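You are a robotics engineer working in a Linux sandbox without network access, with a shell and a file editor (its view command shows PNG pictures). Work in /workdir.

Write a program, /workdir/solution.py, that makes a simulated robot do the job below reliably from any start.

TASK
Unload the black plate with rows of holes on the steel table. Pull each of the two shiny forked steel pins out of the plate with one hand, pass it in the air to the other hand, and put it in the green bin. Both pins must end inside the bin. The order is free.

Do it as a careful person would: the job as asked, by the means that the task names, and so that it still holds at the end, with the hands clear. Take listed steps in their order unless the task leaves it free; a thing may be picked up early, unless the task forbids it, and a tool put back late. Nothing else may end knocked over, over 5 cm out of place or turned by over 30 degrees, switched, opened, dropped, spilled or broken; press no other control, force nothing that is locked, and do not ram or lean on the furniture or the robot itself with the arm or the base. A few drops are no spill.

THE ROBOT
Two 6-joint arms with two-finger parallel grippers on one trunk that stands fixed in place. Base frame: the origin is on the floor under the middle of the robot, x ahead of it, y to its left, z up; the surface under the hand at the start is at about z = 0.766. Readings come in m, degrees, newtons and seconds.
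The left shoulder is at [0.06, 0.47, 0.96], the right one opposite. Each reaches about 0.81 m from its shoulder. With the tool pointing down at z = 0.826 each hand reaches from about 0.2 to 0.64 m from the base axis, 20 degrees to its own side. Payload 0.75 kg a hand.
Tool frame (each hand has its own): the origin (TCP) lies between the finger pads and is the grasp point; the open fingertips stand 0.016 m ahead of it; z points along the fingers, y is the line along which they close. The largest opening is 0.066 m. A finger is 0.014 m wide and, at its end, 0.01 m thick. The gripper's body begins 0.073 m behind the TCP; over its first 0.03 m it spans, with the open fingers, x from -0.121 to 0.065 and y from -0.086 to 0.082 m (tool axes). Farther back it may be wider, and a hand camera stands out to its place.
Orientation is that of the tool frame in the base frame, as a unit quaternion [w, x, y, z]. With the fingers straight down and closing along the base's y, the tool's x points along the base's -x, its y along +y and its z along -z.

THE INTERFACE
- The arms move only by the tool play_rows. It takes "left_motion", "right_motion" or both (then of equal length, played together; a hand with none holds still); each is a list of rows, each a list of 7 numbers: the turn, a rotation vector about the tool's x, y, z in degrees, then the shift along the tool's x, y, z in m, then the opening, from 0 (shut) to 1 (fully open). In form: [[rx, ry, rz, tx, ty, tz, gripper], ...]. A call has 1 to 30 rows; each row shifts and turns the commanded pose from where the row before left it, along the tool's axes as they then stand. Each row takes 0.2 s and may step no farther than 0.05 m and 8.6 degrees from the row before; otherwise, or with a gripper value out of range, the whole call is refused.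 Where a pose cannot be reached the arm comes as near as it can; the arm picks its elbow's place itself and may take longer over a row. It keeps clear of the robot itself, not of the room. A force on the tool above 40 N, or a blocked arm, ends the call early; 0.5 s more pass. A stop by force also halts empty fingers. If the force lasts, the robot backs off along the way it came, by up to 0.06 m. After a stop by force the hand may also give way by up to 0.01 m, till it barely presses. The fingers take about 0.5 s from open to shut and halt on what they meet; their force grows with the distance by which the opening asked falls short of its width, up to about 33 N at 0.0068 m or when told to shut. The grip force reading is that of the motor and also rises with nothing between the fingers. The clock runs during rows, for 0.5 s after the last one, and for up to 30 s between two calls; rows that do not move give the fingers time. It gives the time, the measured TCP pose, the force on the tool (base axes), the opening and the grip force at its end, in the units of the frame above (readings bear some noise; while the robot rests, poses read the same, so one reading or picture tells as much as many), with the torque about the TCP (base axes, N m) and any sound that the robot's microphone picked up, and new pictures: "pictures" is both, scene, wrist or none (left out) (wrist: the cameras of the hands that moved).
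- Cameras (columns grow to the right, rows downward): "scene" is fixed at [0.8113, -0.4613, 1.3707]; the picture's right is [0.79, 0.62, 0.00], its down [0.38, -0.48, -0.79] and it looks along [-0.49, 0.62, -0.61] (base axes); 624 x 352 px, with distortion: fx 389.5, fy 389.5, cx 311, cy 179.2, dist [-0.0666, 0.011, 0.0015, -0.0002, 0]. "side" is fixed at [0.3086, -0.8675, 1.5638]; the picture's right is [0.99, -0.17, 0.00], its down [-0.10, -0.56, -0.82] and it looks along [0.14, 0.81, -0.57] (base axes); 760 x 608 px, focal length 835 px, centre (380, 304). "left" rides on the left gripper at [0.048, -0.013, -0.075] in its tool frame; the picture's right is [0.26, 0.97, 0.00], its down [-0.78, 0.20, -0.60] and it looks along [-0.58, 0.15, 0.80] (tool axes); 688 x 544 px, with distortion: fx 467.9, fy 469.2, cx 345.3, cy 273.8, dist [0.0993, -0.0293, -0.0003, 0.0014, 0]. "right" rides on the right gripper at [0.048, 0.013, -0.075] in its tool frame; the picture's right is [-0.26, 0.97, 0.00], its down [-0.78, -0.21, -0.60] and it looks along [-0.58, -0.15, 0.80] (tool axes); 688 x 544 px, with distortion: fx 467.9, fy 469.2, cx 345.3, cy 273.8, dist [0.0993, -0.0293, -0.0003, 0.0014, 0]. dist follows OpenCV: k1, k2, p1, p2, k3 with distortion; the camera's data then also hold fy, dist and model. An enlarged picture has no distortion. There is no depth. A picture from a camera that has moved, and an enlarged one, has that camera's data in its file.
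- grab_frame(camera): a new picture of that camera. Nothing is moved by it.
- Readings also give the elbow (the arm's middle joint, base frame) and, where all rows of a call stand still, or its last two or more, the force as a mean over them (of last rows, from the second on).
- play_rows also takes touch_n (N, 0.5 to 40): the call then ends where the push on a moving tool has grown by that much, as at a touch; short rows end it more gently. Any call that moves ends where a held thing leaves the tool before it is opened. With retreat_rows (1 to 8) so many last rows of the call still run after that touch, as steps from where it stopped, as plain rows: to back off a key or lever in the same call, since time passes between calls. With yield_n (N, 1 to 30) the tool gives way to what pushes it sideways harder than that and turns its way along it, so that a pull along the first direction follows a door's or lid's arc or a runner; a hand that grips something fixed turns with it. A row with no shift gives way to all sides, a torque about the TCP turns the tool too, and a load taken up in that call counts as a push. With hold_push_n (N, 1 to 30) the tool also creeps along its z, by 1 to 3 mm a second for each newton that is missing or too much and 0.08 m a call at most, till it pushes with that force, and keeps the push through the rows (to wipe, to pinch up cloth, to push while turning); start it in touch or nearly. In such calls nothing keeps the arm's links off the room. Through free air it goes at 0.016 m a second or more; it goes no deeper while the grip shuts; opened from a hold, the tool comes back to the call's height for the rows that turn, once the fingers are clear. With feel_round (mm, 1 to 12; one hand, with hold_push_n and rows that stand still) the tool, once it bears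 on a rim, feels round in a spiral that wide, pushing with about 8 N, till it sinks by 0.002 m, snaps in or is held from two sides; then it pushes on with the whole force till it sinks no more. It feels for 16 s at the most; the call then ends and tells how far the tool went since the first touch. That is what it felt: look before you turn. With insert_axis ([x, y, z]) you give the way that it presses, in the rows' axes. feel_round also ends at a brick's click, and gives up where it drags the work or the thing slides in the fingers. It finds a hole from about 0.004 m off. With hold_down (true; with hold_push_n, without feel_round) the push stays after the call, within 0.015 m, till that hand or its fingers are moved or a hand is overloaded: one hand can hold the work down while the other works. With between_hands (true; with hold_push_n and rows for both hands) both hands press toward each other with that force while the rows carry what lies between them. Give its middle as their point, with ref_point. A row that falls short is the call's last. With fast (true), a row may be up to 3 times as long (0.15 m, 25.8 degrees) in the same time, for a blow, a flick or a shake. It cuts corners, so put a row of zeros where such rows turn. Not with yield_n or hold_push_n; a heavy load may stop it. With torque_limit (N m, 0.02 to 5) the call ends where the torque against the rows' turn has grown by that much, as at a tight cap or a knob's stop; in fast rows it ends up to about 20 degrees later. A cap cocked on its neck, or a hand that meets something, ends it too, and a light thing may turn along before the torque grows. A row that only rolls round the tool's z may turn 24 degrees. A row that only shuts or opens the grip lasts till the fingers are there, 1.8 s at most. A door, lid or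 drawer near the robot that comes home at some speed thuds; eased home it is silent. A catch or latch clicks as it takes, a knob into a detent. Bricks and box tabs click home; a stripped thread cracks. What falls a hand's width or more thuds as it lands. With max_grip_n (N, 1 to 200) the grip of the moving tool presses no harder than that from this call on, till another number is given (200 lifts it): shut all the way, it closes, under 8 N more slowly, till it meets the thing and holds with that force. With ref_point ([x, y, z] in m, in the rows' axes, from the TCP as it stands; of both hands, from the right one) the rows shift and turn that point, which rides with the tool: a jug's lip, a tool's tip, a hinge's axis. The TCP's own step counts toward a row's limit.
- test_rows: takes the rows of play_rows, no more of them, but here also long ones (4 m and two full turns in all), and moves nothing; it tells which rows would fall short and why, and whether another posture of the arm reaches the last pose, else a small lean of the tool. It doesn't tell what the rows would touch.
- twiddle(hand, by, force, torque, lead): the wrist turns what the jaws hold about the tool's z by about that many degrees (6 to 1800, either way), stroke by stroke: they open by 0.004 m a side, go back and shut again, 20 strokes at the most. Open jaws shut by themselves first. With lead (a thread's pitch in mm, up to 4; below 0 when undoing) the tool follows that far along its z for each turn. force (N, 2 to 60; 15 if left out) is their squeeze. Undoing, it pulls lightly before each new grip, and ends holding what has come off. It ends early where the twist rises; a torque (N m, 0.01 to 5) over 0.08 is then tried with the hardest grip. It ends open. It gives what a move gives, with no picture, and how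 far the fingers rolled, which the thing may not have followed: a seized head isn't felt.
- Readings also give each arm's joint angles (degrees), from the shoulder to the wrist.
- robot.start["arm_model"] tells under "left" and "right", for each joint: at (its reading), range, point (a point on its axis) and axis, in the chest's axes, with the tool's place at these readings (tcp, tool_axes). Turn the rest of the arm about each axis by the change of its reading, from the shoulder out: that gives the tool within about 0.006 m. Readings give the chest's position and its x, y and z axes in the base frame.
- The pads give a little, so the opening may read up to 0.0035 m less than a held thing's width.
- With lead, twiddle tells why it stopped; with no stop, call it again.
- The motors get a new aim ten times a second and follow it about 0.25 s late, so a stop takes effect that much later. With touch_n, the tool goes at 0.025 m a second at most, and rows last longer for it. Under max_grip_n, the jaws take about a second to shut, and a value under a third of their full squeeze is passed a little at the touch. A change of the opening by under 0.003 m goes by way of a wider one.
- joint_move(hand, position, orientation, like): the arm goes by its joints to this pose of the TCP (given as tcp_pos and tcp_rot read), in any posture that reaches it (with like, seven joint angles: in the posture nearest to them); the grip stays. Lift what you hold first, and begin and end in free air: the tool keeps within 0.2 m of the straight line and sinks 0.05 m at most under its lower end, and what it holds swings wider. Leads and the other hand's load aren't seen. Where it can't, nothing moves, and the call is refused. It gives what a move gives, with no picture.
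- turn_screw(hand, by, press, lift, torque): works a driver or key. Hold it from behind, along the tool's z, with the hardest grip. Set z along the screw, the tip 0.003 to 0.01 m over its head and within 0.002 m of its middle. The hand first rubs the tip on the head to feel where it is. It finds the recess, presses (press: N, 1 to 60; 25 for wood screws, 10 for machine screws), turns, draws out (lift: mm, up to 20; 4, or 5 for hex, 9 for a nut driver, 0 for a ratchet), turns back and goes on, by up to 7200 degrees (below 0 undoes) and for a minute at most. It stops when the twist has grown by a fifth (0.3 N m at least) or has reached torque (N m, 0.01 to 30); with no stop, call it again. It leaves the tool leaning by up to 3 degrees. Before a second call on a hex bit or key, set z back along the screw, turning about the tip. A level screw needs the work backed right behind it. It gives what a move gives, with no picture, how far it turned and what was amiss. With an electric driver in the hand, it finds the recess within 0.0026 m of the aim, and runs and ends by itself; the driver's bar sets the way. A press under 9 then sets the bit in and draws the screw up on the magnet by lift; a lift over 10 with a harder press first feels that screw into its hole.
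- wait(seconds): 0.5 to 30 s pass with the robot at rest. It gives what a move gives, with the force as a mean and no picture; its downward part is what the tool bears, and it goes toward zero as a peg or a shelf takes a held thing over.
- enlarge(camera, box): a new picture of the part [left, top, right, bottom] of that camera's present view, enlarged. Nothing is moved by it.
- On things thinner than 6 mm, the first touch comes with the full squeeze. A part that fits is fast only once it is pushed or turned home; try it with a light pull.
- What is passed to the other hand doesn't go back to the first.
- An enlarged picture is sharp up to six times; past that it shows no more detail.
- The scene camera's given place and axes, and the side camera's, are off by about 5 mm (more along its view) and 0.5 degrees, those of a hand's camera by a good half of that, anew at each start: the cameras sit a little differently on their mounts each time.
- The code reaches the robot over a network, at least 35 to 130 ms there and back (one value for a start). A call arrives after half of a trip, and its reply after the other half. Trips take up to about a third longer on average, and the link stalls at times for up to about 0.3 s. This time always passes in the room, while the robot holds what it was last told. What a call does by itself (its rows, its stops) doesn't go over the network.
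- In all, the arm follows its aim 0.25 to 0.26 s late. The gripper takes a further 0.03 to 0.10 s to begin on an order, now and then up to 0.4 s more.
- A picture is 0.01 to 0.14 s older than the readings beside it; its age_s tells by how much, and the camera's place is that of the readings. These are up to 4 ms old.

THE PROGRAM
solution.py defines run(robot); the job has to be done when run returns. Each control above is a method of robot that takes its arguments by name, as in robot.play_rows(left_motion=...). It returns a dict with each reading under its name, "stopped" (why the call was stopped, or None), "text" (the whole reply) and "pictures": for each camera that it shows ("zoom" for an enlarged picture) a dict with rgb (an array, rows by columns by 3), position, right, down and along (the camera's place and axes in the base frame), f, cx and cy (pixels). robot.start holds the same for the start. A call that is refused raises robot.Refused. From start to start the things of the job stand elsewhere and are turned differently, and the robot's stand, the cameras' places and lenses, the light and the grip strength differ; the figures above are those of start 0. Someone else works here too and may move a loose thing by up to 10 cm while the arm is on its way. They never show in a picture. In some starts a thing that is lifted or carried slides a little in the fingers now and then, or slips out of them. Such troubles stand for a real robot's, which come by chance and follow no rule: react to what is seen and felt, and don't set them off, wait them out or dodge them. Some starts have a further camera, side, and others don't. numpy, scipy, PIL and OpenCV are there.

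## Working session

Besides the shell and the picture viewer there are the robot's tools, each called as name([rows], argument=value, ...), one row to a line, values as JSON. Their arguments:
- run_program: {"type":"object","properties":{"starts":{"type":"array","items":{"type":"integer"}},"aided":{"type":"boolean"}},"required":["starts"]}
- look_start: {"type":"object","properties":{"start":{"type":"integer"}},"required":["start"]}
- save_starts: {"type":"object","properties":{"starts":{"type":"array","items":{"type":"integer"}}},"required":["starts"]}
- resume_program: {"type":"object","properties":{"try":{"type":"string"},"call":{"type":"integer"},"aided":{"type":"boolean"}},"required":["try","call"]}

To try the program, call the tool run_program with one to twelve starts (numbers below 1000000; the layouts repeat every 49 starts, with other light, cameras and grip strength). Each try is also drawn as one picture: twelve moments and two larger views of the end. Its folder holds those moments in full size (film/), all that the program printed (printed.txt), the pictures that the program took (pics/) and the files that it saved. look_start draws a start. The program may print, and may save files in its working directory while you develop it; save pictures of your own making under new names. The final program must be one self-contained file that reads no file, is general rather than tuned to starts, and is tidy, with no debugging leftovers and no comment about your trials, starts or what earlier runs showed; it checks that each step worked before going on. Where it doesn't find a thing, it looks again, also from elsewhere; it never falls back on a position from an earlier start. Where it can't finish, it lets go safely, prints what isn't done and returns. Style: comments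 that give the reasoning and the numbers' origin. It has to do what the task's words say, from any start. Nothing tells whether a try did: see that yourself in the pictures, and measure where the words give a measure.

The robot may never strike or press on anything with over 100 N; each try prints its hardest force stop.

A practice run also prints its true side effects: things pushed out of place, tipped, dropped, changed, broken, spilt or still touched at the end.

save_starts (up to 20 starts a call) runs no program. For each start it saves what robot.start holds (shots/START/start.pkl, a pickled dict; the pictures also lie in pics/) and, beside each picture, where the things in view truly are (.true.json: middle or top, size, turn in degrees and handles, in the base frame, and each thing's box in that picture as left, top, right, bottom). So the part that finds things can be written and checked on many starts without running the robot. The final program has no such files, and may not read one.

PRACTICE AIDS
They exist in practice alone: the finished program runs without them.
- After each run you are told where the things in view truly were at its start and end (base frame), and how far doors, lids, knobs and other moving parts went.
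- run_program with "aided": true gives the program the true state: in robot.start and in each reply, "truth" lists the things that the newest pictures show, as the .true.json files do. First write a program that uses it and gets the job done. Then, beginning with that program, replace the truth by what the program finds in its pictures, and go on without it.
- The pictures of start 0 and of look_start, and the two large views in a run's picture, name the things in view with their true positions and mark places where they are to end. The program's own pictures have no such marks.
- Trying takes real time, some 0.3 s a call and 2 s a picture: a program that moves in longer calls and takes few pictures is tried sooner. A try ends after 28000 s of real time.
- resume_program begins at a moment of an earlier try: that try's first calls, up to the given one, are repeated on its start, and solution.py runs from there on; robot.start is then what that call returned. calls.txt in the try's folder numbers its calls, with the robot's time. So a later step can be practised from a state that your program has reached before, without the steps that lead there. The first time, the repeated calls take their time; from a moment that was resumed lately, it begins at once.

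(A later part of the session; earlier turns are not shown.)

```bash
cd /workdir && ls && cat build.sh && cat log.sh && cat src/a_head.py src/c_arm.py
```

```text
body.py
brief.sh
build.sh
dbg.py
dev.py
log.sh
looks.py
mont.py
pics
plib.py
runs
scan2.py
see.py
shots
solution.py
src
src_v1
start0
summ.py
t1.py
t10.py
t11.py
t2.py
t3.py
t4.py
t5.py
t6.py
t7.py
t8.py
t9.py
tmp
vis.py
#!/bin/bash
# build.sh final | debug [noside] [rig]
cd /workdir
cat src/a_head.py <(echo; echo) src/b_see.py src/c_arm.py src/d_plan.py src/e_job.py > see.py
cp see.py solution.py
if [ "$1" != final ]; then cat src/z_debug.py >> solution.py; echo "_MODE = '$*'" >> solution.py; fi
python3 -c "import solution" && wc -l see.py
#!/bin/bash
# log.sh RUN FROMCALL TOCALL
awk -v a=$2 -v b=$3 '/^#/{n=substr($1,2)+0} n>=a&&n<=b' runs/$1/debug.txt | grep -v "grab_frame s\|TEXT \['stops\|find_bin" | sed -E "s/play_rows //; s/grab_frame //; s/ \[[0-9]+s\]//; s/ +/ /g; s/\[ /[/g; s/\('gre'[^)]*\),? ?//; s/'bur', //g; s/0\././g; s/ t[0-9.]+//; s/the force on the tool passed.*//; s/ground_pose/gp/; s/scan_for_pins/scan/" | cut -c1-170
"""Unload the two forked pins from the black plate into the green bin.

The right hand pulls each pin out by its fork and holds it upright over the plate; the left
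hand, which alone reaches the bin, takes it by the flange and lays it in the bin.

The arms' readings can be centimetres off the truth, but a hand's camera is fixed to its
fingers. So every grip is steered by fitting the pin's outline in that hand's own picture.
Lengths are in m and angles in degrees, in the base frame unless a comment says otherwise.
"""
from contextlib import suppress
from functools import partial
from itertools import count, product
from typing import NamedTuple

import cv2
import numpy as np
from scipy.ndimage import grey_erosion
from scipy.optimize import differential_evolution, minimize
from scipy.spatial.transform import Rotation

AHEAD, _, UP = np.eye(3)

# Sizes of the things, measured in calibrated pictures.
TABLE_Z, PLATE_Z, RIM_Z = 0.750, 0.766, 0.810
PLATE_HALF = np.array([0.165, 0.220])
BIN_HALF = np.array([0.065, 0.095])
PIN_LENGTH, PIN_RADIUS = 0.068, 0.009
SEATED_Z = TABLE_Z + PIN_LENGTH / 2  # of the middle of a pin that stands in its hole
# The pin's turned outline as (height over its foot, radius): shank, flange, neck, collar,
# neck and the base of the fork. The prongs are left out, since they may face any way.
PIN_PROFILE = np.array([
    (0, 0), (0, 6), (16.4, 6), (16.4, 9), (20.5, 9), (22.1, 6.6), (28.9, 6.6), (30.2, 8.7),
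    (38, 8.7), (40.2, 5.5), (46.2, 5.5), (49.2, 8.3), (54.2, 8.3), (54.2, 0)]) / 1000
# Stretches of that outline: all of it, what stands out of the plate, and what hangs free
# below the fingers that hold the fork.
WHOLE, ABOVE_PLATE, BELOW_FORK = (0.0, 0.068), (0.017, 0.068), (0.0, 0.042)
# A pin matches 0.4 to 0.75 of its outline and clutter about 0.3. Following a pin that is
# known asks for less than finding one, and seeing one on the bin's plain floor for less still.
FOUND, FOLLOWED, GLIMPSED = 0.40, 0.36, 0.25


class Failed(Exception):
    """A step did not work."""


class Pin(NamedTuple):
    mid: np.ndarray
    axis: np.ndarray  # from the foot to the fork
    score: float = 0.0  # the share of its outline that a picture bore out

    def point(self, height):
        return self.mid + (height - PIN_LENGTH / 2) * self.axis

    @property
    def standing(self):
        return self.axis[2] > np.cos(np.radians(14))  # twice the error of the readings

    @property
    def at_rest(self):
        """Whether it stands, or lies level or with one end up on the plate's edge."""
        return self.standing or abs(self.axis[2]) < np.sin(np.radians(22))


class Place(NamedTuple):
    """Where a thing stands on the table."""
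    xy: np.ndarray
    yaw: float

    def to_base(self, xy, z):
        return turn(UP, self.yaw) @ [*xy, 0] + [*self.xy, z]

    def to_own(self, points):
        return (points - [*self.xy, 0]) @ turn(UP, self.yaw)


def unit(v):
    return v / np.linalg.norm(v, axis=-1, keepdims=True)


def turn(axis, degrees):
    return Rotation.from_rotvec(np.multiply(axis, degrees), degrees=True).as_matrix()


def across(axis, hint):
    """Two unit vectors square to the axis and to each other, the first nearest the hint."""
    first = unit(hint - (hint @ axis) * axis)
    return first, np.cross(axis, first)




# ---------------------------------------------------------------- moving
#
# A pose is six numbers: the TCP's x, y and z, then three turns away from pointing straight
# down. Tilt swings the fingers outward in the arm's own plane, lean swings them sideways, and
# roll turns the hand about them. Most functions also take many poses, one to a row.

UPPER_ARM, FOREARM, HAND = 0.3057, 0.300, 0.1997  # between the joints of the arm model
LOWEST_UPPER_ARM = 8.8  # its elevation at the end of the shoulder joint's range
LAST_JOINT = 175  # its range either way
FULL_GAP = 0.066
# Balls (x, y, z, radius in the tool's axes) that wrap the hand: the fingers' rail, the block
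# on its back, the camera, and the wrist. Then those of one finger, from its gripping face.
HAND_BALLS = np.array([
    (0, -0.06, -0.098, 0.028), (0, 0, -0.098, 0.028), (0, 0.06, -0.098, 0.028),
    (-0.05, 0, -0.1, 0.025), (-0.095, 0, -0.1, 0.032), (0.047, 0, -0.085, 0.02),
    (0, 0, -0.15, 0.04), (0, 0, -HAND, 0.04)])
FINGER_BALLS = np.array([
    (0, 0.005, 0.009, 0.007), (0, 0.011, -0.02, 0.012), (0, 0.018, -0.05, 0.018)])


class Blocked(Failed):
    """A move ended early."""


class Dropped(Failed):
    """The pin has left the fingers."""

    def __init__(self, where, text):
        super().__init__(text)
        self.where = where



def shifted(pose, shift):
    return pose + np.r_[shift, 0, 0, 0]


def grid(*values):
    return np.array(list(product(*values)), float)


class Arm:
    def __init__(self, robot, side, readings):
        self.robot, self.side, self.readings = robot, side, readings
        self.shoulder = np.add(readings["chest position"], readings["arm_model"][side]["point"][1])
        self.aim = self.pose  # rows count from the commanded pose, so it is kept track of
        self.opening = FULL_GAP
        self.pin = None  # the pin that it holds, in the tool's axes
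        self.exit = None  # from a tight spot, the pose to go to before any other

    @property
    def pose(self):
        pos = np.array(self.readings[f"{self.side}_tcp_pos"])
        axes = Rotation.from_quat(np.roll(self.readings[f"{self.side}_tcp_rot"], -1)).as_matrix()
        angles = Rotation.from_matrix(self.upright(pos).T @ axes).as_euler("YXZ", degrees=True)
        return np.r_[pos, angles * [-1, 1, 1]]

    @property
    def gap(self):
        return self.readings[f"{self.side}_finger_gap"]

    def upright(self, pos):
        """The tool's axes when it points down and closes square to the arm's plane."""
        offset = pos - self.shoulder
        bearing = np.degrees(np.arctan2(offset[..., 1:2], offset[..., :1]))
        return turn(UP, bearing) * [-1, 1, -1]

    def axes(self, pose):
        swing = Rotation.from_euler("YXZ", pose[..., 3:] * [-1, 1, 1], degrees=True)
        return self.upright(pose[..., :3]) @ swing.as_matrix()

    def held_pin(self):
        axes = self.axes(self.pose)
        return Pin(self.pose[:3] + axes @ self.pin.mid, axes @ self.pin.axis)

    def note_held(self, pin):
        """Remember how this pin sits in the fingers, which centre it and square it up."""
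        axes = self.axes(self.pose) * [1, 0, 1]
        self.pin = Pin((pin.mid - self.pose[:3]) @ axes, unit(pin.axis @ axes))

    def joints(self, poses):
        """The wrist, the elbow, and the reach to spare (1 is ample, 0 is none) at each pose."""
        x, y, z = self.axes(poses).transpose(2, 0, 1)
        wrist = poses[:, :3] - HAND * z
        offset = wrist - self.shoulder
        span = np.linalg.norm(offset, axis=1, keepdims=True)
        cosine = (UPPER_ARM ** 2 + span ** 2 - FOREARM ** 2) / (2 * UPPER_ARM * span)
        rise = np.arcsin(offset[:, 2:] / span) + np.arccos(np.minimum(cosine, 1))
        outward = unit(offset * [1, 1, 0])
        elbow = self.shoulder + UPPER_ARM * (np.cos(rise) * outward + np.sin(rise) * UP)
        # The wrist's hinge is square to forearm and hand. It must be well bent to lean, and the
        # last joint, which counts from it, takes up the twist that leaning brings.
        hinge = np.cross(unit(wrist - elbow), z)
        bend = (hinge * np.cross(UP, outward)).sum(1)
        lean, roll = poses[:, 4:].T
        twist = np.degrees(np.arctan2((hinge * x).sum(1), (hinge * y).sum(1))) - roll
        spare = [(UPPER_ARM + FOREARM - span[:, 0]) / 0.015,
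                 (np.degrees(rise[:, 0]) - LOWEST_UPPER_ARM) / 3,
                 np.where(np.abs(lean) > 2, bend / 0.3, 1),
                 (LAST_JOINT - np.abs(roll + (twist + 90) % 180 - 90)) / 8]
        return wrist, elbow, np.min(spare, 0)

    def move(self, *poses, speed=0.15):
        """Go through these poses on straight lines, and come to rest at the last."""
        rows = []
        for pose in poses:
            # A row lasts 0.2 s and may turn 8.6 degrees; 7 keeps clear of that limit.
            for steps in count(int(np.linalg.norm((pose - self.aim)[:3]) / (0.2 * speed)) + 1):
                way = np.linspace(self.aim, pose, steps + 1)
                axes = Rotation.from_matrix(self.axes(way))
                turns = (axes[:-1].inv() * axes[1:]).as_rotvec(degrees=True)
                if np.linalg.norm(turns, axis=1).max() < 7:
                    break
            rows += np.c_[turns, axes[:-1].inv().apply(np.diff(way[:, :3], axis=0))].tolist()
            self.aim = pose
        self.play(rows + [[0.0] * 6] * 2)

    def set_gap(self, gap):
        self.opening = gap
        if gap > 0:
            self.pin = None
        self.play([[0.0] * 6])

    def play(self, rows):
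        rows = [row + [self.opening / FULL_GAP] for row in rows]
        for first in range(0, len(rows), 30):
            reply = self.robot.play_rows(**{f"{self.side}_motion": rows[first:first + 30]})
            self.readings.update(reply)
            if reply["stopped"]:
                self.aim = self.pose
            self.check_hold()
            if reply["stopped"]:
                raise Blocked(f"the {self.side} arm was {reply['stopped']}")

    def holds(self):
        # The pin is 11 to 18 mm thick, and up to 3.5 mm of that sinks into the pads.
        return 0.006 < self.gap < 0.026

    def check_hold(self):
        if self.pin is not None and not self.holds():
            self.pin = None
            raise Dropped(self.pose[:3], f"the pin slipped out of the {self.side} hand")

    def look(self):
        return self.robot.grab_frame(camera=self.side)["pictures"][self.side]
```

```bash
cd /workdir && cat src/d_plan.py src/e_job.py
```

```text
# ---------------------------------------------------------------- choosing poses

# The bench buffer overhangs the bin's side of the table. It and the plate are both bolted down,
# so it is laid out in the plate's axes, as measured in the pictures: its axle's x and z, the
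# (from y, to y, radius) of spindle, wheel, boss and motor, and the corners of its base.
BUFFER_AXLE = np.array([0.087, 1.003])
BUFFER_PARTS = [(0.327, 0.52, 0.016), (0.375, 0.415, 0.076), (0.51, 0.57, 0.04), (0.56, 1.2, 0.09)]
BUFFER_BASE = np.array([(-0.205, 0.495, TABLE_Z), (0.325, 1.2, 0.81)])
BARE_TABLE = np.array([(-0.18, -0.30), (0.32, 0.45)])  # where a pin can roll to, in the same axes
BOARD_X, BOARD_Z = 0.19, 0.85  # the front edge of the board that the arms stand on

# Over the middle of the plate, either hand has the reach and the room to turn any way.
OPEN_SPACE = np.array([0.36, 0.0, 0.895])
HOVER_Z = 0.875  # the fingertips clear the rim by 2 cm even when the arm sags
# Heights on the pin to grip it at. The first two keep the two hands' fingers apart.
FORK_GRIP, FLANGE_GRIP, MIDDLE_GRIP = 0.052, 0.016, PIN_LENGTH / 2
# Openings: round a standing pin, and narrower where the fingers come down beside a lying one.
STANDING_GAP, LYING_GAP, RELEASE_GAP = 0.05, 0.04, 0.035
FINGERTIP = np.array([0.007, 0.014, 0.016])  # its outer corner, with a pin in the fingers
# In the tool's axes: the hand's camera, and a point that it sees and no finger hides.
CAMERA, CLEAR_VIEW = np.array([0.048, 0, -0.075]), np.array([-0.07, 0, 0.17])


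def outside(excess):
    """The distance to a box or drum, from how far a point lies beyond each of its bounds."""
    return np.linalg.norm(np.maximum(excess, 0), axis=-1) + np.minimum(excess.max(-1), 0)


def hovering(pose):
    return np.where(np.arange(6) == 2, HOVER_Z, pose)


def way_in(axes, slope=25):
    """The direction in which a hand with these axes closes in, at least this steeply down.

    It lies 20 degrees from the fingers toward the camera's axis, which keeps the pin in view.
    """
    way = axes @ turn([0, -1, 0], 20)[:, 2]
    way[..., 2] = np.minimum(way[..., 2], -np.sin(np.radians(slope)))
    return unit(way)


def hanging_tilt(own_axis):
    """The tilt at which a pin that lies this way in the tool's axes hangs foot down."""
    return np.degrees(np.arctan2(-own_axis[..., 0], -own_axis[..., 2]))


def can_hang(own_axis):
    """Whether it can hang so between the hands: beyond level, their bodies would meet."""
    return (hanging_tilt(own_axis) > 25) & (hanging_tilt(own_axis) < 98)


class Room:
    """What stands around the hands, and the poses that keep clear of it."""

    def __init__(self):
        self.plate = self.bin = None
        self.waiting = []  # the seated pins whose turn has not come

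    def ease(self, arm, poses, gap=None):
        """How safe each pose is: 1 with all margins kept, 0 at a touch or at the end of reach."""
        finger = FINGER_BALLS + [0, (gap or arm.gap) / 2, 0, 0]
        low = [finger, finger * [1, -1, 1, 1]]  # these may come down to the table
        if arm.pin is not None:
            low.append([[*arm.pin.point(height), PIN_RADIUS] for height in (0.009, 0.034, 0.059)])
        balls = np.vstack([HAND_BALLS, *low])
        wrist, elbow, spare = arm.joints(poses)
        hand = poses[:, None, :3] + balls[:, :3] @ arm.axes(poses).transpose(0, 2, 1)
        centres = np.hstack([hand, np.linspace(wrist, elbow, 6, axis=1)[:, 1:]])
        radii = np.r_[balls[:, 3], [0.035] * 5]
        margins = [spare]

        def keep(margin, *excess):
            distance = outside(np.dstack(excess))
            margins.append((distance - radii[:distance.shape[1]]).min(1) / margin)

        # The buffer gets the widest margin, since it is only known from the fixed cameras.
        own, height = self.plate.to_own(centres), centres[..., 2]
        off_axle = np.linalg.norm(own[..., ::2] - BUFFER_AXLE, axis=2)
        for first, last, radius in BUFFER_PARTS:
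            keep(0.055, first - own[..., 1], own[..., 1] - last, off_axle - radius)
        keep(0.03, np.maximum(BUFFER_BASE[0] - own, own - BUFFER_BASE[1]))
        keep(0.03, centres[..., 0] - BOARD_X, height - BOARD_Z)
        keep(0.015, height[:, :len(HAND_BALLS)] - PLATE_Z)
        if self.bin is not None:
            keep(0.028, np.abs(self.beyond_walls(centres)), height - RIM_Z)
        for pin in self.waiting:
            off_axis = np.linalg.norm((centres - pin.mid)[..., :2], axis=2)
            keep(0.028, off_axis - PIN_RADIUS, height - TABLE_Z - PIN_LENGTH)
        return np.minimum(np.min(margins, 0), 1)

    def beyond_walls(self, points):
        """How far points lie outside the bin, seen from above; below 0 inside it."""
        return outside(np.abs(self.bin.to_own(points)[..., :2]) - BIN_HALF)

    def route(self, arm, goal):
        """The poses on the way to the goal: through the open space if that is clearly safer."""
        first, second = (np.r_[OPEN_SPACE, pose[3:]] for pose in (arm.aim, goal))

        def worth(stops):
            way = np.vstack([np.linspace(a, b, 15) for a, b in zip([arm.aim, *stops], stops)])
            return min(self.ease(arm, way).min(), 0.8) - 0.1 * len(stops)

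        return max([goal], [first, goal], [second, goal], [first, second, goal], key=worth)

    def view_pose(self, arm, spot, roll):
        """A safe pose that shows this spot, with about this roll, or None if there is none."""
        poses = grid(*spot[:, None], range(0, 41, 10), range(-45, 46, 15), range(-140, 141, 20))
        back = np.c_[arm.axes(poses) @ CLEAR_VIEW, np.zeros((len(poses), 3))]
        views = np.vstack([poses - distance * back for distance in (1, 1.3, 1.6)])
        ease = self.ease(arm, views, FULL_GAP) * (views[:, 2] > HOVER_Z + 0.01)
        # From 30 degrees off upright, a standing pin shows its side and the bin most of its floor.
        slant = np.degrees(np.arccos(-arm.axes(views)[:, 2] @ unit(CLEAR_VIEW - CAMERA)))
        cost = np.linalg.norm(views[:, :3] - spot, axis=1) + ((slant - 30) / 70) ** 2
        cost += np.abs(views[:, 3:] - [0, 0, roll]) @ [3e-4, 1e-3, 7e-4]
        best = np.argmax(ease - cost)
        return views[best] if ease[best] > 0.5 else None

    def side_grip(self, arm, height, tilts, pin):
        """The pose that grips an upright pin at this height, its foot toward the tool's x.

        Earlier tilts are preferred. At the end of its reach, the arm grips with the fingertips.
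        """
        poses = grid(*pin.point(height)[:, None], tilts, [0], [0])
        own = pin.axis @ arm.axes(poses)
        poses[:, 5] = np.degrees(np.arctan2(-own[:, 1], -own[:, 0]))
        short = np.repeat([0, 0.003, 0.006], len(poses))
        cost = np.tile(np.linspace(0, 0.1, len(poses)), 3) + 80 * short
        poses = np.tile(poses, (3, 1))
        poses[:, :3] -= short[:, None] * arm.axes(poses)[:, :, 2]
        return poses[np.argmax(self.ease(arm, poses, arm.opening) - cost)]

    def ground_pose(self, arm, point, misfit):
        """The best pose with the fingertips on the ground beside this point of a lying pin.

        Also gives its worth, 1 at best and below 0 if it is useless. `misfit` tells by how many
        degrees the tool's axes miss what is wanted; 30 is about all that will do.
        """
        poses = grid(*point[:, None], range(-20, 51, 5), range(-40, 41, 10), range(-165, 166, 5))
        axes = arm.axes(poses)
        climb = np.abs(axes[:, 2])
        # Unless the fingers close level, the lower one lands while the other is still too high.
        slant = np.degrees(np.arcsin(climb[:, 1]))
        cost = (misfit(axes) / 45) ** 2 + (slant / 25) ** 2
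        cost += np.abs(poses - arm.aim)[:, 3:] @ [2e-3, 2e-3, 5e-4]
        poses[:, :3] -= ((climb @ FINGERTIP - PIN_RADIUS) / climb[:, 2])[:, None] * axes[:, :, 2]
        poses, axes, cost = (each[cost < 1] for each in (poses, axes, cost))
        back = np.c_[way_in(axes), np.zeros((len(poses), 3))]
        worth = np.min([self.ease(arm, poses - d * back, LYING_GAP) for d in (0, 0.05, 0.1)], 0)
        best = np.argmax(worth * (1 - cost))
        return poses[best], worth[best] * (1 - cost[best])

    def top_grip(self, arm, height, pin):
        """The pose that grips a lying pin at this height, and its worth.

        The fingers turn a pin that lies askew as they shut. At the fork, they take it so that
        it can be passed on.
        """
        def misfit(axes):
            own = pin.axis @ axes
            askew = np.degrees(np.arcsin(np.abs(own[:, 1])))
            return np.where(can_hang(own) | (height != FORK_GRIP), askew, 90)

        return self.ground_pose(arm, pin.point(height), misfit)

    def drop_pose(self, arm):
        """Where the hand lets go: low in the bin, and as clear of everything as can be."""
        start, ends = arm.aim, np.array([arm.pin.point(0), arm.pin.point(PIN_LENGTH)])

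        def placed(own):
            return np.c_[own[:, :2] @ turn(UP, self.bin.yaw)[:2, :2].T + self.bin.xy, own[:, 2:]]

        def tips(poses):
            return poses[:, None, :3] + ends @ arm.axes(poses).transpose(0, 2, 1)

        def ease(poses):
            way = [self.ease(arm, start + s * (hovering(poses) - start)) for s in (0.5, 0.75, 1)]
            return np.min([*way, self.ease(arm, poses, RELEASE_GAP),
                           -self.beyond_walls(tips(poses)).max(1) / 0.03,
                           (tips(poses)[..., 2].min(1) - TABLE_Z - PIN_RADIUS) / 0.02], 0)

        def cost(own):
            # Of equally safe poses, the one with the shorter fall and the smaller turn is better.
            poses = placed(own.T)
            turning = np.abs(poses - start)[:, 3:] @ [1e-3, 1e-3, 4e-4]
            return 8 * tips(poses)[..., 2].mean(1) + turning - ease(poses)

        bounds = [*np.outer(BIN_HALF, [-1, 1]), (0.788, 0.83), (-20, 40), (-50, 50), (-120, 120)]
        best = differential_evolution(cost, bounds, popsize=30, maxiter=60, tol=0, seed=0,
                                      polish=False, updating="deferred", vectorized=True)
        pose = placed(best.x[None])
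        if ease(pose) < 0.2:
            raise Failed("the left hand cannot get into the bin safely")
        return pose[0]


# ---------------------------------------------------------------- the job

# The hands meet where both reach with ease, high enough for a level hand to clear the bin.
MEETING = np.array([0.39, -0.03, 0.90])
LAY_SPOT = np.array([0.39, -0.07, PLATE_Z + PIN_RADIUS])  # on the plate, in reach of both
PARK = {"left": np.r_[0.24, 0.22, 1, 0, 0, 0], "right": np.r_[0.24, -0.24, 1, 0, 0, 0]}
SAME_PIN = 0.06  # two looks may disagree on a pin's place by up to this much


class Lost(Failed):
    """The pin is nowhere to be seen."""


class Job:
    def __init__(self, robot):
        self.robot, self.room, readings = robot, Room(), dict(robot.start)
        self.left, self.right = Arm(robot, "left", readings), Arm(robot, "right", readings)
        self.arms = (self.left, self.right)
        self.binned = 0
        # Of the pin in work: where it was last, and whether the left hand has taken it over.
        self.last_seen, self.passed = None, False

    # ---- getting about

    def back_out(self):
        """Bring both hands out of any tight spot by the way that they came."""
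        for arm in self.arms:
            if arm.pin is None and arm.opening == 0:
                arm.set_gap(LYING_GAP)
            if arm.exit is not None:
                arm.move(arm.exit, speed=0.06)
                arm.exit = None

    def park(self, arm):
        if not np.allclose(arm.aim, PARK[arm.side]):
            arm.move(*self.room.route(arm, PARK[arm.side]))

    def go(self, arm, goal):
        """Go to a pose in free air, after the other hand has made way if it is empty."""
        other = self.left if arm is self.right else self.right
        if other.pin is not None:
            arm.move(goal)
        else:
            self.park(other)
            arm.move(*self.room.route(arm, goal), speed=0.15 if arm.pin is None else 0.1)

    # ---- finding

    def look_at(self, arm, spot, roll=0):
        """This hand's picture of the spot, or None if it has no safe view of it."""
        pose = self.room.view_pose(arm, spot, roll)
        if pose is None:
            return None
        with suppress(Blocked):  # a stretched arm's friction can stop it; it sees much the same
            self.go(arm, pose)
        if arm.opening < FULL_GAP:
            arm.set_gap(FULL_GAP)
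        return arm.look()

    def fixed_pictures(self):
        names = [name for name in ("scene", "side") if name in self.robot.start["pictures"]]
        return [self.robot.grab_frame(camera=name)["pictures"][name] for name in names]

    def locate_bin(self, hand_picture=None):
        """Renew the bin's place, as the left hand must aim for it; tell how far that moved it."""
        # The hand may truly be 2 cm from where the fixed cameras would put it. Its own camera
        # is off only by its 4 degrees over the distance.
        sightings = [(picture, 0.02) for picture in self.fixed_pictures()]
        if hand_picture is not None:
            sightings.append((hand_picture, 0.003 + 0.05 * (hand_picture["position"][2] - RIM_Z)))
        before = self.room.bin
        self.room.bin = find_bin(sightings, before) or before
        return np.inf if before is None else np.linalg.norm(self.room.bin.xy - before.xy)

    def survey(self):
        """Find the plate, the bin and the two pins, with the arms out of the cameras' way."""
        room = self.room
        for arm in self.arms:
            arm.move(shifted(arm.aim, -0.06 * AHEAD), PARK[arm.side])  # first away from the buffer
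        room.plate = (find_plate(self.fixed_pictures())
                      or find_plate([*self.fixed_pictures(), self.left.look(), self.right.look()]))
        if room.plate is None:
            raise Failed("the plate was not found")

        self.locate_bin()
        for spot in grid((0.4, 0.55), (0.15, 0, 0.3), [PLATE_Z]):
            if room.bin is None:
                self.locate_bin(self.look_at(self.left, spot))
        if room.bin is None:
            raise Failed("the bin was not found")
        self.locate_bin(self.look_at(self.left, np.r_[room.bin.xy, PLATE_Z]))

        # Each look takes in about a third of the plate; the rolls show what the fingers hid.
        for roll, x, y in grid((0, 60), (0.06, -0.08), (0, 0.14, -0.14)):
            spot = room.plate.to_base((x, y), SEATED_Z)
            picture = self.look_at(self.right, spot, roll)
            for pin in scan_for_pins(picture, spot, 0.2) if picture else ():
                on_plate = outside(np.abs(room.plate.to_own(pin.mid)[:2]) - PLATE_HALF) < 0.02
                is_new = apart(pin, room.waiting, SAME_PIN)
                if pin.score > FOUND and pin.standing and on_plate and is_new:
                    room.waiting.append(pin)
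            if len(room.waiting) >= 2:
                break
        # The nearer pin goes first, as it would stand under the hand that pulls the other.
        room.waiting.sort(key=lambda pin: np.linalg.norm(pin.mid - self.right.shoulder))

    def search(self):
        """Look where the pin was last, from three sides, and then farther and farther around.

        Yields the hand that looked, the spot that it looked at, and the pins that it saw outside
        the bin and in it. Once the pin is passed on, the right hand keeps out of it.
        """
        centre = np.r_[self.last_seen[:2], PLATE_Z]
        looks = [(centre, roll) for roll in (0, 120, -120)]
        for offset in sorted(grid(*[np.arange(-2, 3) * 0.12] * 2, [0]), key=np.linalg.norm)[1:]:
            own = self.room.plate.to_own(centre + offset)[:2]
            if (own > BARE_TABLE[0]).all() and (own < BARE_TABLE[1]).all():
                looks.append((centre + offset, 0))
        for spot, roll in looks:
            for arm in [self.left] if self.passed else [self.right, self.left]:
                picture = self.look_at(arm, spot, roll)
                if picture is not None:
                    yield arm, spot, *self.sort_pins(picture, spot)
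                    break

    def sort_pins(self, picture, spot):
        """The pins in this picture that are loose, and those in the bin; not the waiting one."""
        loose, binned = [], []
        for pin in scan_for_pins(picture, spot, 0.16):
            if lies_in_bin(picture, pin):
                binned.append(pin)
            elif pin.score > FOUND and apart(pin, self.room.waiting, SAME_PIN * pin.standing):
                loose.append(pin)
        return loose, binned

    # ---- handling

    def grip(self, arm, pin, plan, stretch, reach, slope=25):
        """Close in on a pin, looking after each leg, and shut the fingers on it.

        Friction holds the arm back by up to 2 cm, but by the same on legs that go the same way.
        So each leg aims beyond its goal by the last one's lag, and a miss is mended by backing
        off and coming in again.
        """
        goal, lag, last = plan(pin), np.zeros(3), np.inf
        for distance in (0.1, 0.03, 0, 0.03, 0, 0.03, 0):
            way = way_in(arm.axes(goal), slope)
            target = shifted(goal, lag - distance * way)
            if last == np.inf:
                self.go(arm, shifted(target, 0.03 * (UP - way)))
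                arm.exit = target
            arm.move(target, speed=0.07)
            if distance < last:
                lag = (arm.aim - arm.pose)[:3]
            pin = fit_pin(arm.look(), pin, stretch, reach)
            if pin.score < FOLLOWED:
                raise Failed(f"the {arm.side} hand lost sight of the pin")
            goal, last, reach = plan(pin), distance, 0.016
            miss = np.linalg.norm((goal - arm.pose)[:3])
            if miss < 0.006:
                break
        if miss > 0.01:
            raise Failed(f"the {arm.side} hand did not get round the pin")
        arm.set_gap(0)
        if not arm.holds():
            raise Failed(f"the {arm.side} hand shut beside the pin")
        arm.note_held(pin)

    def choose_grip(self, pin):
        """The hand that is to pick this pin up, and the height on the pin where it grips."""
        if pin.standing:
            return self.left if self.passed else self.right, FORK_GRIP
        grips = [(self.left, MIDDLE_GRIP)]
        if not self.passed:
            grips = [(self.right, FORK_GRIP), (self.right, MIDDLE_GRIP), *grips]
        # Of grips that are good enough, the first one saves laying the pin down once more.
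        worths = [min(self.room.top_grip(*grip, pin)[1], 0.55) for grip in grips]
        return grips[np.argmax(worths)] if max(worths) > 0.05 else (None, None)

    def track_down(self):
        """Find the pin in work. Count it if it has arrived in the bin, else pick it up."""
        for looker, spot, loose, binned in self.search():
            if self.passed and len(binned) > self.binned:
                self.binned += 1
                return
            for pin in loose:
                arm, height = self.choose_grip(pin)
                if arm is None:
                    continue
                # The hand that grips needs its own look, and one from near, to be within 2 cm.
                if arm is not looker or np.linalg.norm((pin.mid - spot)[:2]) > 0.05:
                    picture = self.look_at(arm, pin.mid)
                    again = self.sort_pins(picture, pin.mid)[0] if picture else []
                    pin = next((p for p in again if not apart(p, [pin], SAME_PIN)), None)
                if pin is not None:
                    return self.pick_up(arm, height, pin)
        raise Lost("the pin was seen neither in the bin nor within reach")

    def pick_up(self, arm, height, pin):
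        self.last_seen = pin.mid
        if pin.standing:
            arm.set_gap(STANDING_GAP)
            plan = partial(self.room.side_grip, arm, height, range(45, 67, 3))
            self.grip(arm, pin, plan, ABOVE_PLATE, 0.035)
        else:
            arm.set_gap(LYING_GAP)
            self.grip(arm, pin, lambda pin: self.room.top_grip(arm, height, pin)[0], WHOLE, 0.03)
        # Straight up, which draws a seated pin 16 mm out of its hole though the arm lags by 35 mm.
        arm.exit = shifted(arm.aim, max(0.08, HOVER_Z - arm.aim[2]) * UP)

    def lay_down(self, arm):
        """Lay the held pin on the plate, where the right hand can take it whichever way."""
        def misfit(axes):
            return 2 * np.degrees(np.arcsin(np.abs(axes[:, 2] @ arm.pin.axis)))

        pose = self.room.ground_pose(arm, LAY_SPOT, misfit)[0]
        self.go(arm, hovering(pose))
        arm.exit = arm.aim
        with suppress(Blocked):  # a stop here means that it has met the plate
            arm.move(shifted(pose, -0.005 * UP), speed=0.04)
        arm.set_gap(LYING_GAP)
        self.last_seen = LAY_SPOT

    def can_pass(self):
        """Whether the right hand holds the pin so that the flange can hang free below it."""
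        pin = self.right.pin
        return pin is not None and can_hang(pin.axis) and pin.point(FORK_GRIP - 0.011)[0] > 0

    def pass_over(self):
        giver, taker = self.right, self.left
        pose = np.r_[MEETING, hanging_tilt(giver.pin.axis), 0, 0]
        self.go(giver, shifted(pose, -giver.axes(pose) @ giver.pin.point(FLANGE_GRIP)))
        seen = fit_pin(giver.look(), giver.held_pin(), WHOLE, 0.022, 20)  # it may have slid
        if seen.score > FOLLOWED:
            giver.note_held(seen)
        if not self.can_pass():
            return
        if taker.opening < FULL_GAP:
            taker.set_gap(FULL_GAP)
        plan = partial(self.room.side_grip, taker, FLANGE_GRIP, [80])
        self.grip(taker, giver.held_pin(), plan, BELOW_FORK, 0.055, slope=0)
        self.passed, taker.exit = True, None
        giver.exit = shifted(giver.aim, -0.08 * giver.axes(giver.aim)[:, 2])
        giver.set_gap(STANDING_GAP)

    def put_in_bin(self):
        arm = self.left
        # Between level and downward the wrist passes through straight, where it cannot lean.
        # So the hand turns down first, and leans only on the way on to the bin.
        self.go(arm, np.r_[OPEN_SPACE, 10, 0, 0])
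        self.locate_bin()
        for _ in range(5):  # someone may move the bin meanwhile
            drop, planned = self.room.drop_pose(arm), self.room.bin
            arm.move(hovering(drop), speed=0.1)
            picture = arm.look()
            # The shut fingers and the pin fill the picture's lower half.
            if self.locate_bin({**picture, "rgb": picture["rgb"][:250]}) < 0.025:
                break
        else:
            raise Failed("the bin's place did not settle")
        drop[:2] += self.room.bin.xy - planned.xy
        arm.exit = hovering(drop)
        arm.move(arm.exit, drop, speed=0.07)
        arm.set_gap(RELEASE_GAP)
        self.last_seen = self.room.bin.xy

    def step(self):
        """Do whatever comes next, going by which hand holds the pin, if any."""
        for arm in self.arms:
            arm.check_hold()
        self.back_out()
        if self.passed and self.left.pin is not None:
            self.put_in_bin()
        elif self.can_pass():
            self.pass_over()
        elif not self.let_go():
            self.track_down()

    def let_go(self):
        """Lay down the pin if a hand holds it, and tell whether one did."""
        holders = [arm for arm in self.arms if arm.pin is not None]
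        for arm in holders:
            self.lay_down(arm)
        return bool(holders)

    def unload(self, pin):
        """Get this seated pin into the bin, and pick it up again wherever it falls."""
        self.last_seen, self.passed = pin.mid, False
        before, setbacks = self.binned, 0
        for _ in range(30):  # it takes four steps, and up to five more after each slip
            try:
                self.step()
            except Failed as failure:
                print(f"Setback: {failure}.")
                setbacks += 1
                if isinstance(failure, Dropped):
                    self.last_seen = failure.where
                if isinstance(failure, Lost) or setbacks > 8:
                    break
            if self.binned > before:
                return
        self.back_out()
        self.let_go()


def run(robot):
    job = Job(robot)
    try:
        job.survey()
        while job.room.waiting and job.binned < 2:
            job.unload(job.room.waiting.pop(0))
        job.back_out()
        for arm in job.arms:
            job.park(arm)
    except (Failed, robot.Refused) as failure:
        print(f"Stopped: {failure}.")
    if job.binned < 2:
        print(f"Not done: {2 - job.binned} of the two pins did not arrive in the bin.")
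    else:
        print("Both pins lie in the bin.")
```

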